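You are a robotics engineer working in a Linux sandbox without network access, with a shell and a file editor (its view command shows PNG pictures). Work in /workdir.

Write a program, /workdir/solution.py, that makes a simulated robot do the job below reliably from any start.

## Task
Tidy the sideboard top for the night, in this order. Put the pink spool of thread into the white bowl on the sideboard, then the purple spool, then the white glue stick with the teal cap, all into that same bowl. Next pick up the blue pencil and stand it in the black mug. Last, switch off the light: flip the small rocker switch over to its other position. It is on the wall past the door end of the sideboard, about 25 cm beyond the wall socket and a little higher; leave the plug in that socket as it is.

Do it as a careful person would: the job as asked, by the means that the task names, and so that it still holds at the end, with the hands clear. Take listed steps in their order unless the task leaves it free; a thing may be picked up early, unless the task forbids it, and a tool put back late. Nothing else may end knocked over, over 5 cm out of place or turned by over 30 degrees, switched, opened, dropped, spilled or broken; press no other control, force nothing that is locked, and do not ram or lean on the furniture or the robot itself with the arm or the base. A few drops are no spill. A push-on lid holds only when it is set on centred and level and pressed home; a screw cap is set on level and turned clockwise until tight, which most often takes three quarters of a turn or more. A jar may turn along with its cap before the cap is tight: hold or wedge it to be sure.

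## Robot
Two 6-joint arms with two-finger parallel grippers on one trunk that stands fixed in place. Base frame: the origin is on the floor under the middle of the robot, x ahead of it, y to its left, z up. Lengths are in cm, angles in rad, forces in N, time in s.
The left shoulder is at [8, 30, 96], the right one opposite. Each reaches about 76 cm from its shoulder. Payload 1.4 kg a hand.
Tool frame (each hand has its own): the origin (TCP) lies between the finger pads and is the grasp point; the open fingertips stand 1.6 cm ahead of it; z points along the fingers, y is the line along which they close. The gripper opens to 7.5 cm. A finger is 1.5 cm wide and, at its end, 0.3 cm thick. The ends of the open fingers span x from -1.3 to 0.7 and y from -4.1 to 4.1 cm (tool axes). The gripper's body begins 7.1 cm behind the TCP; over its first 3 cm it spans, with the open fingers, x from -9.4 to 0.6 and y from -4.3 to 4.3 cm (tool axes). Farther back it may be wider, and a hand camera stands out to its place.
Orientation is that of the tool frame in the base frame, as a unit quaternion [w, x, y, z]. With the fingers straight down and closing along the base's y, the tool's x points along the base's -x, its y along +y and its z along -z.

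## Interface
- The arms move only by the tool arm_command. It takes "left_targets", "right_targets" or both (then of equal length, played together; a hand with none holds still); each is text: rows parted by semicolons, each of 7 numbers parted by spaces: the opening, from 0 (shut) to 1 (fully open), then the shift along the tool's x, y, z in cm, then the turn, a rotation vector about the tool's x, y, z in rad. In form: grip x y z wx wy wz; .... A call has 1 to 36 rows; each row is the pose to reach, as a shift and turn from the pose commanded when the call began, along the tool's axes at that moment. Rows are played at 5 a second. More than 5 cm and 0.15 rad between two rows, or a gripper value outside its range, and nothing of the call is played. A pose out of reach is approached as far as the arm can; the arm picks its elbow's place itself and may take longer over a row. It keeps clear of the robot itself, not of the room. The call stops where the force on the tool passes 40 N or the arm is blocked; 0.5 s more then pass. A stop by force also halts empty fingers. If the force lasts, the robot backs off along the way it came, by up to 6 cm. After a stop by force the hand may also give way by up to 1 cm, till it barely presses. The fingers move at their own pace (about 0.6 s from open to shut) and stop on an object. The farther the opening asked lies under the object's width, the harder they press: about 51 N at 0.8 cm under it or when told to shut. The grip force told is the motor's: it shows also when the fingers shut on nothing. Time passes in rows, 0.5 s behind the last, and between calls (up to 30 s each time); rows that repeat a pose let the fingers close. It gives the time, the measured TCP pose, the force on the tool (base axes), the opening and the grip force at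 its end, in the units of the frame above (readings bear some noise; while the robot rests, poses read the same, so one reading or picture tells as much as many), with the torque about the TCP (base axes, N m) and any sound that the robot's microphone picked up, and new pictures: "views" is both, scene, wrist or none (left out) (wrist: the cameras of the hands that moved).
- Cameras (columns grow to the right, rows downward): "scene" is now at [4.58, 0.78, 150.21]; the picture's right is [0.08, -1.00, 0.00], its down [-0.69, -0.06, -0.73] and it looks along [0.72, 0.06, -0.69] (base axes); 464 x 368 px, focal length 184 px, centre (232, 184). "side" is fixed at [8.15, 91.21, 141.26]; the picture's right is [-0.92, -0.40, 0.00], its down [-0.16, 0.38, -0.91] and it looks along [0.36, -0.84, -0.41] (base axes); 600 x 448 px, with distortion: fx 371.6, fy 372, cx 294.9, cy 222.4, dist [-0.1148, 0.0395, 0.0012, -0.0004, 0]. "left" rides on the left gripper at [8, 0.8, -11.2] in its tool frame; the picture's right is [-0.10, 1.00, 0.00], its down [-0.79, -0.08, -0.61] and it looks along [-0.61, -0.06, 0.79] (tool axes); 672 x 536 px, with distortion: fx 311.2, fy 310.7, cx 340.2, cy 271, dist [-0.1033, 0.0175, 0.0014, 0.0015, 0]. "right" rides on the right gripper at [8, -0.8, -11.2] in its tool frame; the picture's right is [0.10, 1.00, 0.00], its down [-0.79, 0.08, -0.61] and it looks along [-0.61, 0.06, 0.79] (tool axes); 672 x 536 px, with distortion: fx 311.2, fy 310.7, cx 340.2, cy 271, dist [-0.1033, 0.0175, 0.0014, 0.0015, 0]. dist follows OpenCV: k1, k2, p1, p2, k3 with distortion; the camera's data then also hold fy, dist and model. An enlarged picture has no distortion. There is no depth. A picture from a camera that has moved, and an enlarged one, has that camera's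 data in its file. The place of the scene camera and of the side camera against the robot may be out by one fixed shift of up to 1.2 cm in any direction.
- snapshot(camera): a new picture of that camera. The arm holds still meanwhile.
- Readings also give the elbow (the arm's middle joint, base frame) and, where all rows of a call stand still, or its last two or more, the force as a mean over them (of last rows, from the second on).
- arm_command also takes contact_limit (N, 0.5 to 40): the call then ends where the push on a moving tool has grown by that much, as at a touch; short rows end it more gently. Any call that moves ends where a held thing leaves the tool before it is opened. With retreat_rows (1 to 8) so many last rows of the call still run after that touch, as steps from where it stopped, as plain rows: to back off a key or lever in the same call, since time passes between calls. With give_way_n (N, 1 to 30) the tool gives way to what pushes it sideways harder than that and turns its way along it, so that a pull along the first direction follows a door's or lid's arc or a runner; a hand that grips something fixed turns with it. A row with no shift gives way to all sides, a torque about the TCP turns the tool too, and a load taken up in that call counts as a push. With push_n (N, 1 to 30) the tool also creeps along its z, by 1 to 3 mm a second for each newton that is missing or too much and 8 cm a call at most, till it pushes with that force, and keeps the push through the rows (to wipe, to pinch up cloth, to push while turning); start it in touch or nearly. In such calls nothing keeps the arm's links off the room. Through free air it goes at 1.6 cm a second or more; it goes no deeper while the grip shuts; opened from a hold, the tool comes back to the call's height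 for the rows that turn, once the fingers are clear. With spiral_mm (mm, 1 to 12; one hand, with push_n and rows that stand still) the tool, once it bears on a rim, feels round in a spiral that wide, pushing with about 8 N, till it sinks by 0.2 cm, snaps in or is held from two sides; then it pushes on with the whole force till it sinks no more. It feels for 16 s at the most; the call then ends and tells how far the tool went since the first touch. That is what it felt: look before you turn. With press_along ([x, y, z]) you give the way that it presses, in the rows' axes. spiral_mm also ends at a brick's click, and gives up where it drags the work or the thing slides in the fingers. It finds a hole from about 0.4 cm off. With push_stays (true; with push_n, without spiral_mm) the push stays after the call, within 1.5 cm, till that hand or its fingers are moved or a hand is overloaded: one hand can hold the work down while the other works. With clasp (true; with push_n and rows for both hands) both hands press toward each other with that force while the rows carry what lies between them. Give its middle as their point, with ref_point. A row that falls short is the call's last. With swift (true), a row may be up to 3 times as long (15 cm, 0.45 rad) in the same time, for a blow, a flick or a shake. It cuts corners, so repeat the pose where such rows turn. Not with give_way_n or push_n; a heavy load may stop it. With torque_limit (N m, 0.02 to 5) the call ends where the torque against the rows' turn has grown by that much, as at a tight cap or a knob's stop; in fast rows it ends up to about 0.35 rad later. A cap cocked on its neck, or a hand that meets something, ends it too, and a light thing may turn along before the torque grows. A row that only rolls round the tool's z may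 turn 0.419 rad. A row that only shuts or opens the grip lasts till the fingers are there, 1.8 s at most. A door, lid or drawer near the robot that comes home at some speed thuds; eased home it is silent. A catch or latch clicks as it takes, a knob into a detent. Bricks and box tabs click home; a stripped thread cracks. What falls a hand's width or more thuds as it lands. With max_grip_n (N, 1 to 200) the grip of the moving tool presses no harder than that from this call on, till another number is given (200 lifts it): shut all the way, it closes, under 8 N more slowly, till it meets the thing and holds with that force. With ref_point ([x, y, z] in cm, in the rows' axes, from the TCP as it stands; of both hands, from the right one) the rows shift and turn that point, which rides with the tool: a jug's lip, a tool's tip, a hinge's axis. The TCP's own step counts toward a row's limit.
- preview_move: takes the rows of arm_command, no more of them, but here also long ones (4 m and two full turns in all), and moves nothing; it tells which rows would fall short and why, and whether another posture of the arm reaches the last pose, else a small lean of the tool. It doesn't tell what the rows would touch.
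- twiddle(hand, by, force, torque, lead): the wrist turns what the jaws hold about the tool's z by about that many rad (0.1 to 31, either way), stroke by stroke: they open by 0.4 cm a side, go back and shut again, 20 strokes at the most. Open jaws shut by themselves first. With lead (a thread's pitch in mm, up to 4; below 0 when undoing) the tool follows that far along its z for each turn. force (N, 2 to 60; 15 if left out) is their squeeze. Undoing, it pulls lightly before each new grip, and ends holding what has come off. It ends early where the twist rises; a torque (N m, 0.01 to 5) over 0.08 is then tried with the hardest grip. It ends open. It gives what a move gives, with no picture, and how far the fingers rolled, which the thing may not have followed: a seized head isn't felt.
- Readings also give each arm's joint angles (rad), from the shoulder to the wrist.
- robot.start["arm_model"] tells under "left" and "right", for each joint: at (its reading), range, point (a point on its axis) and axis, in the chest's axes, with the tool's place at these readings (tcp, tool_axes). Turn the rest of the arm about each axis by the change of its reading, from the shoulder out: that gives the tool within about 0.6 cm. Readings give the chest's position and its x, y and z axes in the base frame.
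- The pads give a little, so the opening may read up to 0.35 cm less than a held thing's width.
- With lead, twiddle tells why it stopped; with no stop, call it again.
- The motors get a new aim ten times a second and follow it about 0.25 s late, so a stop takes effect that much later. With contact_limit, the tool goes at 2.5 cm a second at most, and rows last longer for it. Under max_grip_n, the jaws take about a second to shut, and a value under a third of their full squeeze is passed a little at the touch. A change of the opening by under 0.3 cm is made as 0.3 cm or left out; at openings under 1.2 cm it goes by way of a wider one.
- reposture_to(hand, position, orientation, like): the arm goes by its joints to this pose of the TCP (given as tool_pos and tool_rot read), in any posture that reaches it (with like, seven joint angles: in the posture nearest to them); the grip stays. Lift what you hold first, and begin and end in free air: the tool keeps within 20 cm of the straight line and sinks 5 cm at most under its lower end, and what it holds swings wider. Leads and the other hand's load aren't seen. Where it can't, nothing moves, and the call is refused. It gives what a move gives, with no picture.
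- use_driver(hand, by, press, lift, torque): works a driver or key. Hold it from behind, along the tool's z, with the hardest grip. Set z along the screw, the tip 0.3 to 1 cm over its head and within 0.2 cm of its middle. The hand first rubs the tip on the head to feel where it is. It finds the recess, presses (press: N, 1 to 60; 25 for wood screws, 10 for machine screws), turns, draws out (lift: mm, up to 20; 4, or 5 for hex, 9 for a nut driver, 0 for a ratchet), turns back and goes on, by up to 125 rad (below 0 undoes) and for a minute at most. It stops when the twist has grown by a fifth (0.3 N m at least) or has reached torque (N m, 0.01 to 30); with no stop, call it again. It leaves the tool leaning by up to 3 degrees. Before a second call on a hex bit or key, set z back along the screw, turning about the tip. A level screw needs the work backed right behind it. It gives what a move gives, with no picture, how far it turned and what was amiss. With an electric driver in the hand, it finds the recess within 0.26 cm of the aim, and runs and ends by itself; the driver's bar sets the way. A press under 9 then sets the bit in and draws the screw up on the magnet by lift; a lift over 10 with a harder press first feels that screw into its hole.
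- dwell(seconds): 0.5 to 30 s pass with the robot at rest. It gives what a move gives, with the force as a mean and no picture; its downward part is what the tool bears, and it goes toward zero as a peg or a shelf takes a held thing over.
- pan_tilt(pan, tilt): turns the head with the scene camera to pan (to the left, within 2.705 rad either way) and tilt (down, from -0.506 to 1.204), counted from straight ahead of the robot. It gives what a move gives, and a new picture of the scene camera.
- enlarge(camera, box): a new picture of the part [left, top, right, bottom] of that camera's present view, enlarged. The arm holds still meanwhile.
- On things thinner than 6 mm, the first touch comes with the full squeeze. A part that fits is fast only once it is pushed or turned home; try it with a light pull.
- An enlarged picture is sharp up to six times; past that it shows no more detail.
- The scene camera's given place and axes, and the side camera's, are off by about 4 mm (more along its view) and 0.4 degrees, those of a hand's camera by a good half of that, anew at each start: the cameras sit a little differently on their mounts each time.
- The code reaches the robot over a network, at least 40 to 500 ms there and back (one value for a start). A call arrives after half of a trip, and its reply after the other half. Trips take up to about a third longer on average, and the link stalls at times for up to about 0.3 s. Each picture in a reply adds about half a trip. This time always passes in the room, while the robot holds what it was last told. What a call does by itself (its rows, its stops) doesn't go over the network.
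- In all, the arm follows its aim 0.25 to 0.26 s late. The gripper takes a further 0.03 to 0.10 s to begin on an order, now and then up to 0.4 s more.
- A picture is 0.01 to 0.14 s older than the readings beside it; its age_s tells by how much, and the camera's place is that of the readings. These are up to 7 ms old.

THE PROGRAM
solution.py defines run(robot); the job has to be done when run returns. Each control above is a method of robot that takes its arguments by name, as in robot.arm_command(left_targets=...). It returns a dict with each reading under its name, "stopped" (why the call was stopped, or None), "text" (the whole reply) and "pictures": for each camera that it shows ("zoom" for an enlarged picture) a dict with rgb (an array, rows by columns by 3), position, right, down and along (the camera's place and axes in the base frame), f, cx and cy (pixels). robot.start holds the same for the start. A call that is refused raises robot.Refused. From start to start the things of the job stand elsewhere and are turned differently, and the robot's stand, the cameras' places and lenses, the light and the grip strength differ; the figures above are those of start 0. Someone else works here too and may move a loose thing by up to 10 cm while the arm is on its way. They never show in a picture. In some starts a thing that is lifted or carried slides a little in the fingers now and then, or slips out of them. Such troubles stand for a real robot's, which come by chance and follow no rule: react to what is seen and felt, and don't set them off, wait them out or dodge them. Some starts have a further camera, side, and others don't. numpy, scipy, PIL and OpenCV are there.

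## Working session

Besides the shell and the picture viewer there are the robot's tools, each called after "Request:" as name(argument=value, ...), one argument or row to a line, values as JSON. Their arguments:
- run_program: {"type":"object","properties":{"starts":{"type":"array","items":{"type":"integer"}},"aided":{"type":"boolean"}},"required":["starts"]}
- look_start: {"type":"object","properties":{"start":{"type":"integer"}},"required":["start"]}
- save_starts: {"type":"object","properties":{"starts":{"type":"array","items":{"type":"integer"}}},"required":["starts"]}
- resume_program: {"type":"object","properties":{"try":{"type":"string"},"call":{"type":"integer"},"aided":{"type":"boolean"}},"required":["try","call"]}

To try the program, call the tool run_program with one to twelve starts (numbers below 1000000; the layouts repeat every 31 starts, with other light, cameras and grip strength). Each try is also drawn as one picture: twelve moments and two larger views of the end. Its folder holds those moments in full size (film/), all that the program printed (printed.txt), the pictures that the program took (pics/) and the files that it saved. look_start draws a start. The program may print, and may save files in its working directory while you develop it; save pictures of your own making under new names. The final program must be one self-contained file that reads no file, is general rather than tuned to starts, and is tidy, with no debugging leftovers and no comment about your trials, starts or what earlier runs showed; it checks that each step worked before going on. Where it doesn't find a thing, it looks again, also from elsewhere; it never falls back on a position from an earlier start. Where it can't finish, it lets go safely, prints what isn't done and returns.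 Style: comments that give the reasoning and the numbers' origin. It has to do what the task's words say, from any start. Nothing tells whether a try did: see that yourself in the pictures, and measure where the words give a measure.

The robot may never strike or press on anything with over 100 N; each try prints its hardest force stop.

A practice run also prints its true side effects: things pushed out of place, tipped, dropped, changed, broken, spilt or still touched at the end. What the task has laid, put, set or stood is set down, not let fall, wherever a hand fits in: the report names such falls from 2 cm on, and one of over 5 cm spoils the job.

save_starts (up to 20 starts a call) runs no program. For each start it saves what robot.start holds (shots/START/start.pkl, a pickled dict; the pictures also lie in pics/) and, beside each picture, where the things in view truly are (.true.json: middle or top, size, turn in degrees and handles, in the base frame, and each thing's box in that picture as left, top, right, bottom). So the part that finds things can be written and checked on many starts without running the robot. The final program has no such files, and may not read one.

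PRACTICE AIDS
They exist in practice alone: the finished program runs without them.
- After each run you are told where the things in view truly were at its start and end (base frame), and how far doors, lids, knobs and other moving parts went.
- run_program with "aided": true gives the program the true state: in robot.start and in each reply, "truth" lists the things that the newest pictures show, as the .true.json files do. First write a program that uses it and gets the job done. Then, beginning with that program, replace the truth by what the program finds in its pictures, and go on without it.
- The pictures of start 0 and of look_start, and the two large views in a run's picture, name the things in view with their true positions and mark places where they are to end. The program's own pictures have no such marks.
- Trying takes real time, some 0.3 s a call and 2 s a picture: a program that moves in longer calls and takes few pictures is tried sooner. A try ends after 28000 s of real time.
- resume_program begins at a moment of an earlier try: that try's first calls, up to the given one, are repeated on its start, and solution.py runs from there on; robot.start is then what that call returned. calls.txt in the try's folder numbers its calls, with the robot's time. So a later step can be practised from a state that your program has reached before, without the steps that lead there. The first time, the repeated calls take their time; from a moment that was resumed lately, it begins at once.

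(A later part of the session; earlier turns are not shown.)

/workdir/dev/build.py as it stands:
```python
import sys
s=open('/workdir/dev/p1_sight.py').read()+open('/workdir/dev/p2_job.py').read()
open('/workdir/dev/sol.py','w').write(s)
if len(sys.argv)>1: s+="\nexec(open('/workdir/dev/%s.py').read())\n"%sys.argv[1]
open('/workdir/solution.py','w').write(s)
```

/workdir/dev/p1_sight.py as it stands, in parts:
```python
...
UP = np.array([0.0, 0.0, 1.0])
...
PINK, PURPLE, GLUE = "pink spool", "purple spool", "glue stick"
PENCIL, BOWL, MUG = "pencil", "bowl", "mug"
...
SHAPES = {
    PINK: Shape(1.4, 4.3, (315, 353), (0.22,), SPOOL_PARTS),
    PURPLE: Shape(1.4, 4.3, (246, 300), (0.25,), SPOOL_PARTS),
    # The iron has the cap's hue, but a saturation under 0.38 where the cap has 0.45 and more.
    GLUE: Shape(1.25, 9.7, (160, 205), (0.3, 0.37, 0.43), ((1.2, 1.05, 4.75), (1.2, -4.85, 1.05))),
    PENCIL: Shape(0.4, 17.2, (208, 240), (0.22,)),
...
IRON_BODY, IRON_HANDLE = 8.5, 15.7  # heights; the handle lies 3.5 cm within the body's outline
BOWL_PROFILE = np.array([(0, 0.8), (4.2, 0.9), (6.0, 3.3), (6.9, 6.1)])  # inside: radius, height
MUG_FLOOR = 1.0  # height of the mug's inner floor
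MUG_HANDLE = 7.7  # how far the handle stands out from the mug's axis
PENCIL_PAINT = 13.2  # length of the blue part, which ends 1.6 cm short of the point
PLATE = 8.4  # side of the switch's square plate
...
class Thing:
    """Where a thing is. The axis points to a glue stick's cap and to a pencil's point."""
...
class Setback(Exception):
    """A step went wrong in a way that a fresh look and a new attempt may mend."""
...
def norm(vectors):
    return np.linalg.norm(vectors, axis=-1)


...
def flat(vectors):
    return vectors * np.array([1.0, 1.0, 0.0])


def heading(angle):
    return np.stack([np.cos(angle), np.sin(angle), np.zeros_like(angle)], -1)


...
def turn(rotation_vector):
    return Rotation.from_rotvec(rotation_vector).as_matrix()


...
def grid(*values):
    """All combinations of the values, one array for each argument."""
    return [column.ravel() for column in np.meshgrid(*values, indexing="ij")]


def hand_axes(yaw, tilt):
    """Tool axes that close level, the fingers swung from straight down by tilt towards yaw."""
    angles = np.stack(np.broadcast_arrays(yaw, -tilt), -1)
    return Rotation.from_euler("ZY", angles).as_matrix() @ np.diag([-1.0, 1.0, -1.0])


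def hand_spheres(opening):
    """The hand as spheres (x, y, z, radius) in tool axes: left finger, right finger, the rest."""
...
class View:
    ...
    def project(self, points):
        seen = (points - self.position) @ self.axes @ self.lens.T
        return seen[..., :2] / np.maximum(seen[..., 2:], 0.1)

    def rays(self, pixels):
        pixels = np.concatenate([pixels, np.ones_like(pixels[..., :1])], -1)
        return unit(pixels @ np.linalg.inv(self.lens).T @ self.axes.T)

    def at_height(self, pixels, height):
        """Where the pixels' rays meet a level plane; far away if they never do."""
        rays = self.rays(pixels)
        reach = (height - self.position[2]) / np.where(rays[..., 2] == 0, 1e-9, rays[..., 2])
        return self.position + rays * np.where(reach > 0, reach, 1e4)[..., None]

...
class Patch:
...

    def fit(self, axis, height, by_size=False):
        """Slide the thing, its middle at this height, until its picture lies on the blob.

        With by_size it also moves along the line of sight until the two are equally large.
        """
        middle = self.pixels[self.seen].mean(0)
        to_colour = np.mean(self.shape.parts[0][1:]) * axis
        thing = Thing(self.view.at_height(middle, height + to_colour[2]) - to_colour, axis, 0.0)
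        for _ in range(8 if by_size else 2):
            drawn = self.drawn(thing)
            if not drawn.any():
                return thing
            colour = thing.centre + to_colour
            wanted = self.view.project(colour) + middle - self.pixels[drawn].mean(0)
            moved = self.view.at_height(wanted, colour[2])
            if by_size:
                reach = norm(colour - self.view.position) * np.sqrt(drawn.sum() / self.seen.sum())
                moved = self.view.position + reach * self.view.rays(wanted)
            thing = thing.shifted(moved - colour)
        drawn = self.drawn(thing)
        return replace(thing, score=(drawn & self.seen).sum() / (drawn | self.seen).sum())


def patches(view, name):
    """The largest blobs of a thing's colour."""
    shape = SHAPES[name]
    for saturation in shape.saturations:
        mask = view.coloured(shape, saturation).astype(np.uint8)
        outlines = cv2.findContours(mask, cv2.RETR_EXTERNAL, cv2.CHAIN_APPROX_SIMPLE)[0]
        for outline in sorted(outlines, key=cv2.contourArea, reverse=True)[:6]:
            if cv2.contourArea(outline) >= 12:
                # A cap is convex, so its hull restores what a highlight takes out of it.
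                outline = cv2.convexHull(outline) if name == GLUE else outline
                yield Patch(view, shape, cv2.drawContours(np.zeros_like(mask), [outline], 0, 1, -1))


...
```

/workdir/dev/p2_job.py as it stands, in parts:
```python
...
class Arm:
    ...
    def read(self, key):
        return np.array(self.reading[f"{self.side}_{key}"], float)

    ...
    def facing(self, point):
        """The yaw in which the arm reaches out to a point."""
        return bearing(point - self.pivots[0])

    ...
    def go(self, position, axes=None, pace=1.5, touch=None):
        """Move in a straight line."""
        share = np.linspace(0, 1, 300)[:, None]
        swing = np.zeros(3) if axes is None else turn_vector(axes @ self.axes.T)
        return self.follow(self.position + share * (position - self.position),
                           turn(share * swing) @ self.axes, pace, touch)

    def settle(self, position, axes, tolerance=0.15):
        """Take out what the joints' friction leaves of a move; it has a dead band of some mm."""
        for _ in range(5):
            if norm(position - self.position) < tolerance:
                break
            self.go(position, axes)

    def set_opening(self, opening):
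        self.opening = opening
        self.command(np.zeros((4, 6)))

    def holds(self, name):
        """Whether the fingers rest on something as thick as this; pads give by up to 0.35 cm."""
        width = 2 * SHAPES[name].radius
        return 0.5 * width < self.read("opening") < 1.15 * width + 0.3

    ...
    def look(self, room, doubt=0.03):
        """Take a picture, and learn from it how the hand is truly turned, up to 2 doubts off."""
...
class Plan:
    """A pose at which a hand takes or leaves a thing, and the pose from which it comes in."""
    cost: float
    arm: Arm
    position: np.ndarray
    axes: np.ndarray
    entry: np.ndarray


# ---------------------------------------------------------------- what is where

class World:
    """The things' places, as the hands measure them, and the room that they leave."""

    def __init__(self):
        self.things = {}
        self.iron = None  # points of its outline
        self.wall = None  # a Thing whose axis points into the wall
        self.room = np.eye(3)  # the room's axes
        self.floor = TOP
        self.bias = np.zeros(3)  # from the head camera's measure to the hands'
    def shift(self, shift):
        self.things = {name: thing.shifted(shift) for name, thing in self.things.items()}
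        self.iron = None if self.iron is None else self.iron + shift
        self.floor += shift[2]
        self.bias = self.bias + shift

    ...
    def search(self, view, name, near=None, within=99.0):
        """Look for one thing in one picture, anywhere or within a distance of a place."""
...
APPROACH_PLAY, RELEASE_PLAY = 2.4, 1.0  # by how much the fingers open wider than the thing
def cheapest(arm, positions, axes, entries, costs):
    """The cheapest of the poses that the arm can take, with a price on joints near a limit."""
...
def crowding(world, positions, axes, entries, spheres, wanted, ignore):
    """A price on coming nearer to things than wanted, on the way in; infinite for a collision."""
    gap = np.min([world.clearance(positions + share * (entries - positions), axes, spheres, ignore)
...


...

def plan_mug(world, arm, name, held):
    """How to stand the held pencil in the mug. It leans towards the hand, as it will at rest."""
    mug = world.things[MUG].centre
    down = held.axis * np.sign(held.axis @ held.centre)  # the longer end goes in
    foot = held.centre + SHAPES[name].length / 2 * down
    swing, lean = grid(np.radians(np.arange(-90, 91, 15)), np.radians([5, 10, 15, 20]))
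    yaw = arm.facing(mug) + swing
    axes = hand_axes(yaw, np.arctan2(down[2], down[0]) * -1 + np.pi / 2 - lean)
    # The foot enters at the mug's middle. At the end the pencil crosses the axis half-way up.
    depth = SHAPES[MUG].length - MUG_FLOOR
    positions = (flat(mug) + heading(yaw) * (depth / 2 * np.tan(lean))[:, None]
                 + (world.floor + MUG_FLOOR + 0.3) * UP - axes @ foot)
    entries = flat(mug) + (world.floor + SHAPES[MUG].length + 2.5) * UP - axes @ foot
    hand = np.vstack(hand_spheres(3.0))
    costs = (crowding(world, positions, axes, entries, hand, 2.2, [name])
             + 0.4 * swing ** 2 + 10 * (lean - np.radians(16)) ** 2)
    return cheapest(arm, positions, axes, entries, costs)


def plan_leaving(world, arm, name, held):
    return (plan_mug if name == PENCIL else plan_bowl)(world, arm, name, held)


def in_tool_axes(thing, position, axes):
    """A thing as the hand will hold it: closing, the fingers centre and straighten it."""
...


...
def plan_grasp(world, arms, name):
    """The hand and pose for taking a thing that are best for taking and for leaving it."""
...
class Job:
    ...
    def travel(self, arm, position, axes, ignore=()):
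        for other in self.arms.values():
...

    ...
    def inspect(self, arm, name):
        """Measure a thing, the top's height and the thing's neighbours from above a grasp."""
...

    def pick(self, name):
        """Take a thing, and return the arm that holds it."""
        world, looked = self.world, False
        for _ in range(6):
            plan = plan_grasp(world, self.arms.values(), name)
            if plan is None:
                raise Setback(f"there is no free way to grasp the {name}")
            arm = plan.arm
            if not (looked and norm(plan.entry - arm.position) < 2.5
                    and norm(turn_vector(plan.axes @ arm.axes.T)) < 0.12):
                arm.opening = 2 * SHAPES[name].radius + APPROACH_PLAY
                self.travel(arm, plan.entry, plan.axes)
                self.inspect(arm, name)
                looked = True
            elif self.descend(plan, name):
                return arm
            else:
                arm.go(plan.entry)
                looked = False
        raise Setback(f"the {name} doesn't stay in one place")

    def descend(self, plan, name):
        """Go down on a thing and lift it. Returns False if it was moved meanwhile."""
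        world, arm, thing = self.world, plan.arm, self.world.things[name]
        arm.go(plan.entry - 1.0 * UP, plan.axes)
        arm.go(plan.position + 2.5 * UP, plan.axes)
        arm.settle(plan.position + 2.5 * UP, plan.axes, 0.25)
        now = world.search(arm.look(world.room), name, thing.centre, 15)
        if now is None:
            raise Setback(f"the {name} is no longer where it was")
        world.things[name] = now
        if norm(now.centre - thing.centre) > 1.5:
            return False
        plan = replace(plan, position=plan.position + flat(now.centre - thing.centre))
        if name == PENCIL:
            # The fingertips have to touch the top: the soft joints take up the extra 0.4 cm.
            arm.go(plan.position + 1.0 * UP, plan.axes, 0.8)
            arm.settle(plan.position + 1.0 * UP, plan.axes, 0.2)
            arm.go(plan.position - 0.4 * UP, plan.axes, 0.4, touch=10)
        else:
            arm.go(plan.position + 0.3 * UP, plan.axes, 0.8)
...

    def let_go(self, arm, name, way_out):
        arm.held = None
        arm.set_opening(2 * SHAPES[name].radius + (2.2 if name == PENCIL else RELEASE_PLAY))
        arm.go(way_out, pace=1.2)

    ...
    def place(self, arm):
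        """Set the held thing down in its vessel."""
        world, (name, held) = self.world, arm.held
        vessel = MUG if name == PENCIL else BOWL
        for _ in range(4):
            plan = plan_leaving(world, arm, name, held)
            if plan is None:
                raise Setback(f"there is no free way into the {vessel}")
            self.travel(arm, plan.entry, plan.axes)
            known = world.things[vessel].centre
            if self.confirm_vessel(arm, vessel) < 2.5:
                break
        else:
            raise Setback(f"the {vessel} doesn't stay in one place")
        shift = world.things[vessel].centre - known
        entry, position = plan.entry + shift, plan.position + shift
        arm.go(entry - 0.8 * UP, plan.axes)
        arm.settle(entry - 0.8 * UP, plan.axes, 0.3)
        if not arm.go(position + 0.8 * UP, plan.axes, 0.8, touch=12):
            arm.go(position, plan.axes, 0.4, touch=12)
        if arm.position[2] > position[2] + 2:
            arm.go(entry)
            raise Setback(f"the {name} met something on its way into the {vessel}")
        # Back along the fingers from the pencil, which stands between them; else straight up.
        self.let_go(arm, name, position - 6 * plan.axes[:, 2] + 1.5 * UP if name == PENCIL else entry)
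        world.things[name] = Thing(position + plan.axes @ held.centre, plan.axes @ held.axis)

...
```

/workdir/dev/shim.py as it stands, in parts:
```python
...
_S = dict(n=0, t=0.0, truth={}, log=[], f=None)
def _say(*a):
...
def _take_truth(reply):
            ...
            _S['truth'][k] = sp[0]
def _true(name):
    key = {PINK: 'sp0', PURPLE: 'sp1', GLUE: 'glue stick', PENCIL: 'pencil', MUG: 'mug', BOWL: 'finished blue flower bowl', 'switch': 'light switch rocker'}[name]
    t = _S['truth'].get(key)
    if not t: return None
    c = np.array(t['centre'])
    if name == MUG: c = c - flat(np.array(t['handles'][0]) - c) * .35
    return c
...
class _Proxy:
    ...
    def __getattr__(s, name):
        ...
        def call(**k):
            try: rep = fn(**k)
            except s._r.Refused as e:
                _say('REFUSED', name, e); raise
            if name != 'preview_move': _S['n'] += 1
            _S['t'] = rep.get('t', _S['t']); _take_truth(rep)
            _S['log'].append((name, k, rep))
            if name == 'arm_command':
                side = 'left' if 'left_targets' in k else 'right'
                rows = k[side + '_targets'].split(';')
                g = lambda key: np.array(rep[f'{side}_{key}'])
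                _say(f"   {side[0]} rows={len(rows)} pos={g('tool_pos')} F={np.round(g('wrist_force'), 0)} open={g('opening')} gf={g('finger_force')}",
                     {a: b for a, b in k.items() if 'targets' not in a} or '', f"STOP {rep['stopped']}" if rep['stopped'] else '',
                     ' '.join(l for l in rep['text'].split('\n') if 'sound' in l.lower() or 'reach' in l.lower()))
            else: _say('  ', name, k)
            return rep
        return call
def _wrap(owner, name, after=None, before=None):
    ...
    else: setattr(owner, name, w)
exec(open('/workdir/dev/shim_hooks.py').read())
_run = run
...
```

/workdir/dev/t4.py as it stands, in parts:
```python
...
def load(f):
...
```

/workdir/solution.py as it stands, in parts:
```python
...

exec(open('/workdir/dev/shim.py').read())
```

```bash
cd /workdir; ls runs/006_start0/pics | grep png | tr '\n' ' '; python3 - <<'EOF'
import pickle
L=pickle.load(open('runs/006_start0/log.pkl','rb'))
for i,(n,k,r) in enumerate(L):
    T=r.get('truth')
    if not T: continue
    T=T['things'] if isinstance(T,dict) else T
    for t in T:
        if t['name']=='pencil': print(i,n,t['centre'],t['yaw'],t['tilt'],t['foot_top_z'])
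EOF
```

```text
000_left.png 000_right.png 000_scene.png 000_side.png 002_left.png 006_right.png 009_scene.png 010_zoom.png 011_zoom.png 012_scene.png 013_zoom.png 014_zoom.png 017_left.png 018_zoom.png 020_left.png 021_zoom.png 025_left.png 038_left.png 050_scene.png 051_zoom.png 052_zoom.png 055_left.png 056_zoom.png 059_left.png 071_left.png 083_scene.png 084_zoom.png 085_zoom.png 088_left.png 089_zoom.png 094_left.png 098_left.png 099_zoom.png 101_left.png 103_zoom.png 107_left.png 117_left.png 127_scene.png 128_zoom.png 129_zoom.png 131_left.png 136_left.png 144_left.png 145_scene.png 146_zoom.png 161_scene.png 162_zoom.png 163_zoom.png 165_left.png 168_left.png 177_left.png 178_scene.png 179_zoom.png 187_scene.png 188_zoom.png 189_zoom.png 190_scene.png 191_zoom.png 192_zoom.png 194_right.png 195_zoom.png 205_scene.png 206_zoom.png 207_zoom.png 0 start [38.1, 35.9, 80.4] -53.0 0 [80.0, 80.8]
1 arm_command [38.1, 35.9, 80.4] -53.0 0 [80.0, 80.8]
2 snapshot [38.1, 35.9, 80.4] -53.0 0 [80.0, 80.8]
3 arm_command [38.1, 35.9, 80.4] -53.0 0 [80.0, 80.8]
4 arm_command [38.1, 35.9, 80.4] -53.0 0 [80.0, 80.8]
5 snapshot [38.1, 35.9, 80.4] -53.0 0 [80.0, 80.8]
6 arm_command [38.1, 35.9, 80.4] -53.0 0 [80.0, 80.8]
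7 pan_tilt [38.1, 35.9, 80.4] -53.0 0 [80.0, 80.8]
8 enlarge [38.1, 35.9, 80.4] -53.0 0 [80.0, 80.8]
9 enlarge [38.1, 35.9, 80.4] -53.0 0 [80.0, 80.8]
10 pan_tilt [38.1, 35.9, 80.4] -53.0 0 [80.0, 80.8]
11 enlarge [38.1, 35.9, 80.4] -53.0 0 [80.0, 80.8]
12 enlarge [38.1, 35.9, 80.4] -53.0 0 [80.0, 80.8]
13 arm_command [38.1, 35.9, 80.4] -53.0 0 [80.0, 80.8]
14 snapshot [38.1, 35.9, 80.4] -53.0 0 [80.0, 80.8]
15 enlarge [38.1, 35.9, 80.4] -53.0 0 [80.0, 80.8]
16 arm_command [38.1, 35.9, 80.4] -53.0 0 [80.0, 80.8]
17 snapshot [38.1, 35.9, 80.4] -53.0 0 [80.0, 80.8]
18 enlarge [38.1, 35.9, 80.4] -53.0 0 [80.0, 80.8]
19 arm_command [38.1, 35.9, 80.4] -53.0 0 [80.0, 80.8]
20 arm_command [38.1, 35.9, 80.4] -53.0 0 [80.0, 80.8]
21 snapshot [38.1, 35.9, 80.4] -53.0 0 [80.0, 80.8]
22 arm_command [38.1, 35.9, 80.4] -53.0 0 [80.0, 80.8]
23 arm_command [38.1, 35.9, 80.4] -53.0 0 [80.0, 80.8]
24 arm_command [38.1, 35.9, 80.4] -53.0 0 [80.0, 80.8]
25 arm_command [38.1, 35.9, 80.4] -53.0 0 [80.0, 80.8]
26 arm_command [38.1, 35.9, 80.4] -53.0 0 [80.0, 80.8]
27 arm_command [38.1, 35.9, 80.4] -53.0 0 [80.0, 80.8]
28 arm_command [38.1, 35.9, 80.4] -53.0 0 [80.0, 80.8]
29 arm_command [38.1, 35.9, 80.4] -53.0 0 [80.0, 80.8]
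30 arm_command [38.1, 35.9, 80.4] -53.0 0 [80.0, 80.8]
31 snapshot [38.1, 35.9, 80.4] -53.0 0 [80.0, 80.8]
32 arm_command [38.1, 35.9, 80.4] -53.0 0 [80.0, 80.8]
33 arm_command [38.1, 35.9, 80.4] -53.0 0 [80.0, 80.8]
34 arm_command [38.1, 35.9, 80.4] -53.0 0 [80.0, 80.8]
35 arm_command [38.1, 35.9, 80.4] -53.0 0 [80.0, 80.8]
36 arm_command [38.1, 35.9, 80.4] -53.0 0 [80.0, 80.8]
37 arm_command [38.1, 35.9, 80.4] -53.0 0 [80.0, 80.8]
38 arm_command [38.1, 35.9, 80.4] -53.0 0 [80.0, 80.8]
39 arm_command [38.1, 35.9, 80.4] -53.0 0 [80.0, 80.8]
40 pan_tilt [38.1, 35.9, 80.4] -53.0 0 [80.0, 80.8]
41 enlarge [38.1, 35.9, 80.4] -53.0 0 [80.0, 80.8]
42 enlarge [38.1, 35.9, 80.4] -53.0 0 [80.0, 80.8]
43 arm_command [38.1, 35.9, 80.4] -53.0 0 [80.0, 80.8]
44 snapshot [38.1, 35.9, 80.4] -53.0 0 [80.0, 80.8]
45 enlarge [38.1, 35.9, 80.4] -53.0 0 [80.0, 80.8]
46 arm_command [38.1, 35.9, 80.4] -53.0 0 [80.0, 80.8]
47 arm_command [38.1, 35.9, 80.4] -53.0 0 [80.0, 80.8]
48 snapshot [38.1, 35.9, 80.4] -53.0 0 [80.0, 80.8]
49 arm_command [38.1, 35.9, 80.4] -53.0 0 [80.0, 80.8]
50 arm_command [38.1, 35.9, 80.4] -53.0 0 [80.0, 80.8]
51 arm_command [38.1, 35.9, 80.4] -53.0 0 [80.0, 80.8]
52 arm_command [38.1, 35.9, 80.4] -53.0 0 [80.0, 80.8]
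53 arm_command [38.1, 35.9, 80.4] -53.0 0 [80.0, 80.8]
54 arm_command [38.1, 35.9, 80.4] -53.0 0 [80.0, 80.8]
55 arm_command [38.1, 35.9, 80.4] -53.0 0 [80.0, 80.8]
56 arm_command [38.1, 35.9, 80.4] -53.0 0 [80.0, 80.8]
57 snapshot [38.1, 35.9, 80.4] -53.0 0 [80.0, 80.8]
58 arm_command [38.1, 35.9, 80.4] -53.0 0 [80.0, 80.8]
59 arm_command [38.1, 35.9, 80.4] -53.0 0 [80.0, 80.8]
60 arm_command [38.1, 35.9, 80.4] -53.0 0 [80.0, 80.8]
61 arm_command [38.1, 35.9, 80.4] -53.0 0 [80.0, 80.8]
62 arm_command [38.1, 35.9, 80.4] -53.0 0 [80.0, 80.8]
63 arm_command [38.1, 35.9, 80.4] -53.0 0 [80.0, 80.8]
64 arm_command [38.1, 35.9, 80.4] -53.0 0 [80.0, 80.8]
65 arm_command [38.1, 35.9, 80.4] -53.0 0 [80.0, 80.8]
66 pan_tilt [38.1, 35.9, 80.4] -53.0 0 [80.0, 80.8]
67 enlarge [38.1, 35.9, 80.4] -53.0 0 [80.0, 80.8]
68 enlarge [38.1, 35.9, 80.4] -53.0 0 [80.0, 80.8]
69 arm_command [38.1, 35.9, 80.4] -53.0 0 [80.0, 80.8]
70 snapshot [38.1, 35.9, 80.4] -53.0 0 [80.0, 80.8]
71 enlarge [38.1, 35.9, 80.4] -53.0 0 [80.0, 80.8]
72 arm_command [38.1, 35.9, 80.4] -53.0 0 [80.0, 80.8]
73 arm_command [38.1, 35.9, 80.4] -53.0 0 [80.0, 80.8]
74 arm_command [38.1, 35.9, 80.4] -53.0 0 [80.0, 80.8]
75 snapshot [38.1, 35.9, 80.4] -53.0 0 [80.0, 80.8]
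76 arm_command [38.1, 35.9, 80.4] -53.0 0 [80.0, 80.8]
77 arm_command [38.1, 35.9, 80.4] -53.0 0 [80.0, 80.8]
78 snapshot [38.1, 35.9, 80.4] -53.0 0 [80.0, 80.8]
79 enlarge [38.1, 35.9, 80.4] -53.0 0 [80.0, 80.8]
80 arm_command [38.1, 35.9, 80.4] -53.0 0 [80.0, 80.8]
81 snapshot [38.1, 35.9, 80.4] -53.0 0 [80.0, 80.8]
82 enlarge [38.1, 35.9, 80.4] -53.0 0 [80.0, 80.8]
83 arm_command [38.1, 35.9, 80.4] -53.0 0 [80.0, 80.8]
84 arm_command [38.1, 35.9, 80.4] -53.0 0 [80.0, 80.8]
85 snapshot [38.1, 35.9, 80.4] -53.0 0 [80.0, 80.8]
86 arm_command [38.1, 35.9, 80.4] -53.0 0 [80.0, 80.8]
87 arm_command [38.1, 35.9, 80.4] -53.0 0 [80.0, 80.8]
88 arm_command [38.1, 35.9, 80.4] -53.0 0 [80.0, 80.8]
89 arm_command [38.1, 35.9, 80.4] -53.0 0 [80.0, 80.8]
90 arm_command [38.1, 35.9, 80.4] -53.0 0 [80.0, 80.8]
91 arm_command [38.1, 35.9, 80.4] -53.0 0 [80.0, 80.8]
92 arm_command [38.1, 35.9, 80.4] -53.0 0 [80.0, 80.8]
93 arm_command [38.1, 35.9, 80.4] -53.0 0 [80.0, 80.8]
94 snapshot [38.1, 35.9, 80.4] -53.0 0 [80.0, 80.8]
95 arm_command [38.1, 35.9, 80.4] -53.0 0 [80.0, 80.8]
96 arm_command [38.1, 35.9, 80.4] -53.0 0 [80.0, 80.8]
97 arm_command [38.1, 35.9, 80.4] -53.0 0 [80.0, 80.8]
98 arm_command [38.1, 35.9, 80.4] -53.0 0 [80.0, 80.8]
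99 arm_command [38.1, 35.9, 80.4] -53.0 0 [80.0, 80.8]
100 arm_command [38.1, 35.9, 80.4] -53.0 0 [80.0, 80.8]
101 arm_command [38.1, 35.9, 80.4] -53.0 0 [80.0, 80.8]
102 pan_tilt [38.1, 35.9, 80.4] -53.0 0 [80.0, 80.8]
103 enlarge [38.1, 35.9, 80.4] -53.0 0 [80.0, 80.8]
104 enlarge [38.1, 35.9, 80.4] -53.0 0 [80.0, 80.8]
105 arm_command [38.1, 35.9, 80.4] -53.0 0 [80.0, 80.8]
106 snapshot [38.1, 35.9, 80.4] -53.0 0 [80.0, 80.8]
107 arm_command [38.1, 35.9, 80.4] -53.0 0 [80.0, 80.8]
108 arm_command [38.1, 35.9, 80.4] -53.0 0 [80.0, 80.8]
109 arm_command [38.1, 35.9, 80.4] -53.0 0 [80.0, 80.8]
110 snapshot [38.1, 35.9, 80.4] -53.0 0 [80.0, 80.8]
111 arm_command [38.1, 35.9, 80.4] -53.0 0 [80.0, 80.8]
112 arm_command [38.1, 35.9, 80.4] -53.0 0 [80.0, 80.8]
113 arm_command [38.2, 35.9, 80.4] -54.0 11 [79.9, 80.8]
114 arm_command [37.9, 35.7, 86.9] -53.0 10 [86.4, 87.3]
115 arm_command [49.9, 39.0, 94.8] -99.0 52 [89.9, 99.6]
116 arm_command [63.9, 39.6, 101.7] -172.0 73 [93.4, 110.1]
117 snapshot [63.9, 39.6, 101.8] -172.0 73 [93.4, 110.1]
118 pan_tilt [63.9, 39.6, 101.7] -172.0 73 [93.4, 110.1]
119 enlarge [63.9, 39.6, 101.7] -172.0 73 [93.4, 110.1]
120 arm_command [64.1, 39.6, 100.3] -173.0 73 [91.9, 108.6]
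121 arm_command [63.9, 39.4, 98.8] -173.0 71 [90.5, 107.0]
122 arm_command [64.0, 39.4, 99.5] -173.0 72 [91.2, 107.8]
123 arm_command [64.1, 39.5, 99.6] -174.0 72 [91.3, 107.9]
124 arm_command [64.1, 39.4, 99.2] -174.0 72 [90.9, 107.5]
125 arm_command [64.1, 39.4, 100.3] -174.0 73 [92.0, 108.6]
126 arm_command [50.2, 38.6, 94.3] -101.0 56 [89.3, 99.2]
127 arm_command [38.4, 36.1, 88.3] -55.0 18 [87.7, 89.0]
128 arm_command [38.0, 35.7, 80.7] -54.0 17 [80.1, 81.2]
129 arm_command [38.0, 35.7, 80.4] -54.0 18 [79.9, 80.9]
130 arm_command [38.0, 35.7, 80.4] -54.0 18 [79.9, 80.9]
131 arm_command [38.0, 35.7, 80.4] -54.0 18 [79.9, 80.9]
132 pan_tilt [38.0, 35.7, 80.4] -54.0 18 [79.9, 80.9]
133 enlarge [38.0, 35.7, 80.4] -54.0 18 [79.9, 80.9]
134 enlarge [38.0, 35.7, 80.4] -54.0 18 [79.9, 80.9]
135 arm_command [38.0, 35.7, 80.4] -54.0 18 [79.9, 80.9]
136 snapshot [38.0, 35.7, 80.4] -54.0 18 [79.9, 80.9]
137 arm_command [38.0, 35.7, 80.4] -54.0 18 [79.9, 80.9]
138 arm_command [38.0, 35.7, 80.4] -54.0 18 [79.9, 80.9]
139 snapshot [38.0, 35.7, 80.4] -54.0 18 [79.9, 80.9]
140 arm_command [38.0, 35.7, 80.4] -54.0 18 [79.9, 80.9]
141 arm_command [38.0, 35.7, 80.4] -54.0 18 [79.9, 80.9]
142 arm_command [38.0, 35.7, 80.4] -54.0 18 [79.9, 80.9]
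143 arm_command [38.1, 35.8, 80.4] -55.0 36 [79.8, 80.9]
144 arm_command [37.7, 35.5, 86.9] -55.0 35 [86.4, 87.4]
145 arm_command [49.5, 38.8, 94.5] -100.0 63 [89.6, 99.3]
146 arm_command [63.4, 39.9, 102.3] -170.0 75 [93.9, 110.7]
147 snapshot [63.4, 39.9, 102.3] -170.0 75 [93.9, 110.7]
148 pan_tilt [63.4, 39.8, 102.3] -170.0 75 [93.9, 110.6]
149 enlarge [63.4, 39.8, 102.3] -170.0 75 [93.9, 110.6]
150 arm_command [64.0, 39.6, 99.9] -173.0 73 [91.5, 108.2]
151 arm_command [65.2, 39.7, 91.3] -173.0 73 [83.0, 99.6]
152 arm_command [65.2, 39.8, 90.0] -174.0 73 [81.7, 98.3]
153 arm_command [63.2, 39.0, 87.8] -176.0 69 [80.5, 95.0]
154 arm_command [63.2, 39.0, 87.8] -176.0 69 [80.5, 95.0]
155 arm_command [63.2, 39.0, 87.8] -176.0 69 [80.5, 95.0]
156 pan_tilt [63.2, 39.0, 87.8] -176.0 69 [80.5, 95.0]
157 enlarge [63.2, 39.0, 87.8] -176.0 69 [80.5, 95.0]
158 enlarge [63.2, 39.0, 87.8] -176.0 69 [80.5, 95.0]
159 pan_tilt [63.2, 39.0, 87.8] -176.0 69 [80.5, 95.0]
160 enlarge [63.2, 39.0, 87.8] -176.0 69 [80.5, 95.0]
161 enlarge [63.2, 39.0, 87.8] -176.0 69 [80.5, 95.0]
162 arm_command [63.2, 39.0, 87.8] -176.0 69 [80.5, 95.0]
163 snapshot [63.2, 39.0, 87.8] -176.0 69 [80.5, 95.0]
164 enlarge [63.2, 39.0, 87.8] -176.0 69 [80.5, 95.0]
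165 arm_command [63.2, 39.0, 87.8] -176.0 69 [80.5, 95.0]
166 arm_command [63.2, 39.0, 87.8] -176.0 69 [80.5, 95.0]
167 arm_command [63.2, 39.0, 87.8] -176.0 69 [80.5, 95.0]
168 arm_command [63.2, 39.0, 87.8] -176.0 69 [80.5, 95.0]
169 arm_command [63.2, 39.0, 87.8] -176.0 69 [80.5, 95.0]
170 arm_command [63.2, 39.0, 87.8] -176.0 69 [80.5, 95.0]
171 arm_command [63.2, 39.0, 87.8] -176.0 69 [80.5, 95.0]
172 arm_command [63.2, 39.0, 87.8] -176.0 69 [80.5, 95.0]
173 pan_tilt [63.2, 39.0, 87.8] -176.0 69 [80.5, 95.0]
174 enlarge [63.2, 39.0, 87.8] -176.0 69 [80.5, 95.0]
175 enlarge [63.2, 39.0, 87.8] -176.0 69 [80.5, 95.0]
```

```bash
cd /workdir; P=runs/006_start0/pics; python3 mont.py 3 0.7 $P/088_left.png $P/094_left.png $P/117_left.png $P/131_left.png $P/136_left.png $P/144_left.png $P/161_scene.png $P/188_zoom.png $P/189_zoom.png
```

```text
(no output)
```

View /workdir/m.png

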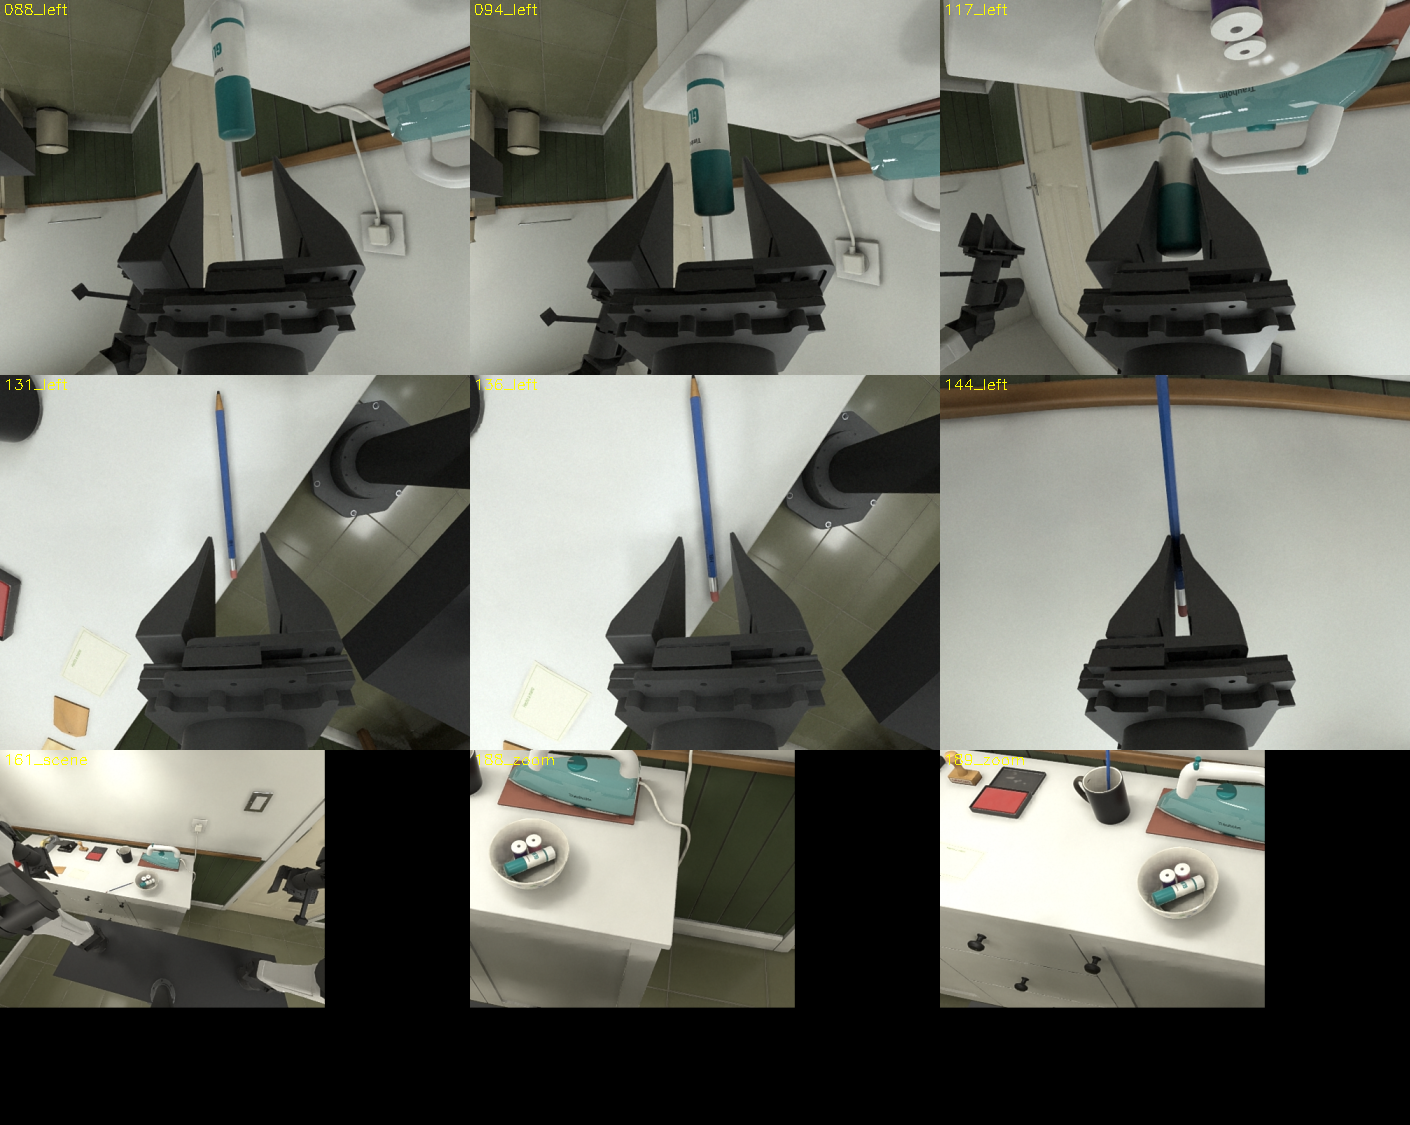

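```bash
cd /workdir; python3 - <<'EOF'
import re
p=open('dev/p1_sight.py').read()
old=p[p.index('    def fit(self, axis, height, by_size=False):'):p.index('def patches(view, name):')]
new='''    def fit(self, axis, height, by_size=False):
        """Slide the thing, its middle at this height, until its picture lies on the blob.

        With by_size it also moves along the line of sight until the two are equally large. So
        it does when the camera looks nearly level, where the height says little about distance.
        """
        view, middle = self.view, self.pixels[self.seen].mean(0)
        to_colour = np.mean(self.shape.parts[0][1:]) * axis
        colour = view.at_height(middle, height + to_colour[2])
        if view.rays(middle)[2] > -0.35:
            by_size, colour = True, view.position + 15 * view.rays(middle)
        for _ in range(8 if by_size else 2):
            drawn = self.drawn(Thing(colour - to_colour, axis))
            if not drawn.any():
                break
            wanted = view.project(colour) + middle - self.pixels[drawn].mean(0)
            reach = norm(colour - view.position) * np.sqrt(drawn.sum() / self.seen.sum())
            colour = (view.position + reach * view.rays(wanted) if by_size
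                      else view.at_height(wanted, colour[2]))
        thing = Thing(colour - to_colour, axis)
        drawn = self.drawn(thing)
        overlap = (drawn & self.seen).sum() / max((drawn | self.seen).sum(), 1)
        return replace(thing, score=overlap * (abs(thing.centre[2] - height) < 1.5))


'''
p=p.replace(old,new)
p=p.replace("MUG_FLOOR = 1.0","MUG_FLOOR = 0.5").replace("PENCIL_PAINT = 13.2","PENCIL_PAINT = 13.5")
p=p.replace("np.array([(0, 0.8), (4.2, 0.9), (6.0, 3.3), (6.9, 6.1)])","np.array([(0, 0.45), (4.2, 0.55), (6.0, 3.3), (6.9, 6.1)])")
open('dev/p1_sight.py','w').write(p)

p=open('dev/p2_job.py').read()
old=p[p.index('def plan_mug('):p.index('def plan_leaving(')]
new='''def plan_mug(world, arm, name, held):
    """How to stand the held pencil in the mug, leaning away from the hand and near the rim."""
    mug = world.things[MUG].centre
    down = held.axis * np.sign(held.axis @ held.centre)  # the longer end goes in
    foot = held.centre + SHAPES[name].length / 2 * down
    swing, lean = grid(np.radians(np.arange(-90, 91, 15)), np.radians([8, 14, 20, 26]))
    yaw = arm.facing(mug) + swing
    axes = hand_axes(yaw, np.pi / 2 - np.arctan2(down[2], down[0]) - lean)
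    # The foot enters at the mug's middle. At the end the shaft is 1 cm short of resting on the rim.
    aside = MUG_INSIDE - SHAPES[name].radius - 1 - (SHAPES[MUG].length - MUG_FLOOR) * np.tan(lean)
    positions = (flat(mug) + heading(yaw) * aside[:, None] + (world.floor + MUG_FLOOR) * UP
                 - axes @ foot)
    entries = flat(mug) + (world.floor + SHAPES[MUG].length + 2.5) * UP - axes @ foot
    hand = np.vstack(hand_spheres(3.0))
    costs = (crowding(world, positions, axes, entries, hand, 2.2, [name])
             + 0.4 * swing ** 2 + 10 * (lean - np.radians(14)) ** 2)
    return cheapest(arm, positions, axes, entries, costs)


'''
p=p.replace(old,new)
p=p.replace('''    def settle(self, position, axes, tolerance=0.15):
        """Take out what the joints' friction leaves of a move; it has a dead band of some mm."""
        for _ in range(5):
            if norm(position - self.position) < tolerance:
                break
            self.go(position, axes)
''','''    def settle(self, position, axes, tolerance=0.25):
        """Take out what the joints' friction leaves of a move; it has a dead band of some mm."""
        for _ in range(4):
            if norm(position - self.position) < tolerance:
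                break
            self.go(position, axes)

    def lower(self, position, axes, short, force):
        """Go down until something is touched. Returns False if that is more than short too high.

        Friction that changes sides reads like a touch, but only once: so a touch that comes
        too early counts only when the hand gets no farther the next time.
        """
        for attempt in range(4):
            before = self.position[2]
            self.go(position, axes, 0.5, touch=force)
            if self.position[2] < position[2] + short:
                return True
            if attempt and self.position[2] > before - 0.3:
                break
        return False
''')
old=p[p.index('    def pick(self, name):'):p.index('    def let_go(')]
new='''    def pick(self, name):
        """Take a thing, and return the arm that holds it."""
        world = self.world
        for _ in range(5):
            plan, expected = plan_grasp(world, self.arms.values(), name), world.things[name]
            if plan is None:
                raise Setback(f"there is no free way to grasp the {name}")
            arm = plan.arm
            arm.opening = 2 * SHAPES[name].radius + APPROACH_PLAY
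            self.travel(arm, plan.entry, plan.axes)
            self.inspect(arm, name)
            thing = world.things[name]
            if not moved(expected, thing, 3.0):
                plan = plan.following(expected, thing)
                if self.descend(plan, name):
                    return arm
                arm.go(plan.entry)
        raise Setback(f"the {name} doesn't stay in one place")

    def descend(self, plan, name):
        """Go down on a thing and lift it. Returns False if it was moved meanwhile."""
        world, arm, thing = self.world, plan.arm, self.world.things[name]
        arm.go(plan.entry - 1.0 * UP, plan.axes)
        arm.go(plan.position + 2.5 * UP, plan.axes)
        arm.settle(plan.position + 2.5 * UP, plan.axes, 0.3)
        now = world.search(arm.look(world.room), name, thing.centre, 15)
        if now is None:
            raise Setback(f"the {name} is no longer where it was")
        world.things[name] = now
        if moved(thing, now, 1.5):
            return False
        plan = plan.following(thing, replace(now, centre=flat(now.centre) + thing.centre[2] * UP))
        if name == PENCIL:
            # The pencil is so thin that the fingertips have to feel for the top.
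            arm.go(plan.position + 1.2 * UP, plan.axes, 0.8)
            arm.settle(plan.position + 1.2 * UP, plan.axes, 0.3)
            arm.lower(plan.position - 1.4 * UP, plan.axes, 2.1, 7)
            world.shift((arm.position[2] - plan.position[2]) * UP)
            plan = plan.following(now, world.things[name])
        else:
            arm.go(plan.position + 0.2 * UP, plan.axes, 0.8)
            arm.settle(plan.position, plan.axes)
        held = in_tool_axes(world.things[name], arm.position, arm.axes)
        arm.set_opening(0)
        if not arm.holds(name):
            self.let_go(arm, name, plan.entry)
            raise Setback(f"the fingers missed the {name}")
        arm.held, self.taken_at = (name, held), plan
        del world.things[name]
        arm.go(plan.entry, pace=1.2)
        return True

'''
p=p.replace(old,new)
p=p.replace('''    entry: np.ndarray

''','''    entry: np.ndarray

    def following(self, before, after):
        """The same plan for a thing that has shifted and turned a little."""
        spin = turn(np.cross(before.axis, after.axis) * np.sign(before.axis @ after.axis) * UP)
        position = after.centre + spin @ (self.position - before.centre)
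        return replace(self, position=position, axes=spin @ self.axes,
                       entry=position + spin @ (self.entry - self.position))


def moved(before, after, distance):
    return norm(after.centre - before.centre) > distance or abs(before.axis @ after.axis) < 0.98

''',1)
p=p.replace('''        if not arm.go(position + 0.8 * UP, plan.axes, 0.8, touch=12):
            arm.go(position, plan.axes, 0.4, touch=12)
        if arm.position[2] > position[2] + 2:
            arm.go(entry)
''','''        if not (arm.lower(position + 0.8 * UP, plan.axes, 1.0, 12)
                and arm.lower(position - 0.5 * UP, plan.axes, 2.3, 6)):
            arm.go(entry)
''')
p=p.replace("        arm.settle(entry - 0.8 * UP, plan.axes, 0.3)","        arm.settle(entry - 0.8 * UP, plan.axes, 0.4)")
open('dev/p2_job.py','w').write(p)
p=open('dev/p1_sight.py').read()
p=p.replace("MUG_HANDLE = 7.7","MUG_INSIDE = 3.5  # its inner radius\nMUG_HANDLE = 7.7")
open('dev/p1_sight.py','w').write(p)

s=open('dev/shim.py').read()
s=s.replace("""            _S['t'] = rep.get('t', _S['t']); _take_truth(rep)
""","""            _S['t'] = rep.get('t', _S['t']); old = dict(_S['truth']); _take_truth(rep)
            job = _S.get('job'); heldn = [a.held[0] for a in job.arms.values() if a.held] if job else []
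            for n_, k_ in _KEY.items():
                if k_ in old and n_ not in heldn and norm(np.array(old[k_]['centre']) - _S['truth'][k_]['centre']) > 0.25:
                    _say('MOVED', n_, old[k_]['centre'], _S['truth'][k_]['centre'], 'z', old[k_].get('foot_top_z'), _S['truth'][k_].get('foot_top_z'), 'tilt', _S['truth'][k_].get('tilt'))
""")
s=s.replace("""def _true(name):
    key = {PINK""","""_KEY = {PINK""").replace("""'light switch rocker'}[name]
    t = _S['truth'].get(key)""","""'light switch rocker'}
def _true(name):
    t = _S['truth'].get(_KEY[name])""")
s=s.replace("""                g = lambda key: np.array(rep[f'{side}_{key}'])
""","""                g = lambda key: np.array(rep[f'{side}_{key}'])
                ih = ''
                if job and job.arms[side].held and _true(job.arms[side].held[0]) is not None:
                    a_ = job.arms[side]; keep = a_.reading; a_.reading = rep; t_ = _S['truth'][_KEY[a_.held[0]]]
                    ih = f"inhand-err{(_true(a_.held[0]) - a_.position) @ a_.axes - a_.held[1].centre} z{t_['foot_top_z']}"; a_.reading = keep
""")
s=s.replace("""gf={g('finger_force')}",""","""gf={g('finger_force')}", ih,""")
s=s.replace("""f"STOP {rep['stopped']}" if""","""f"STOP {rep['stopped'].replace('the force on the tool changed by as much as was asked', 'touch')}" if""")
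open('dev/shim.py','w').write(s)
open('dev/shim_hooks.py','a').write("_wrap(Job, 'prepare', before=lambda j: _S.__setitem__('job', j))\n")
EOF
python3 dev/build.py shim; cd dev; python3 t6.py 0 1 4; cd ..
```

```text
Traceback (most recent call last):
  File "/workdir/dev/t6.py", line 20, in <module>
    r=R();r.start=pickle.load(open(f'shots/{s}/start.pkl','rb'));w=mkworld(s);w.iron=find_iron(View(r.start['pictures']['scene']),80)
                              ~~~~^^^^^^^^^^^^^^^^^^^^^^^^^^^^^
FileNotFoundError: [Errno 2] No such file or directory: 'shots/0/start.pkl'
```

```bash
cd /workdir; python3 dev/t6.py 0 1 4
```

```text
 0 | l (-30,30) 2.9>(4,50) 1.4 $0.2 | l (-30,20) 2.2>(4,20) 1.4 $1.1 | l (-50,20) 5.8>(4,60) 0.7 $3.1 | l (127,0) 2.0>(9,76) 2.1 $0.6 11s
 1 | l (-20,40) 1.6>(-1,50) 1.3 $0.9 | l (-70,10) 2.1>(-1,10) 1.4 $1.1 | r (50,10) 5.7>(11,50) 0.9 $2.7 | l (86,10) 0.9>(47,86) 2.3 $5.3 9s
 4 | r (30,30) 1.9>(3,50) 1.4 $0.3 | l (-50,20) 3.2>(-5,20) 1.4 $1.1 | l (-40,20) 3.9>(-45,60) 1.1 $3.0 | l (-27,0) 2.0>(14,76) 2.1 $0.1 10s
```

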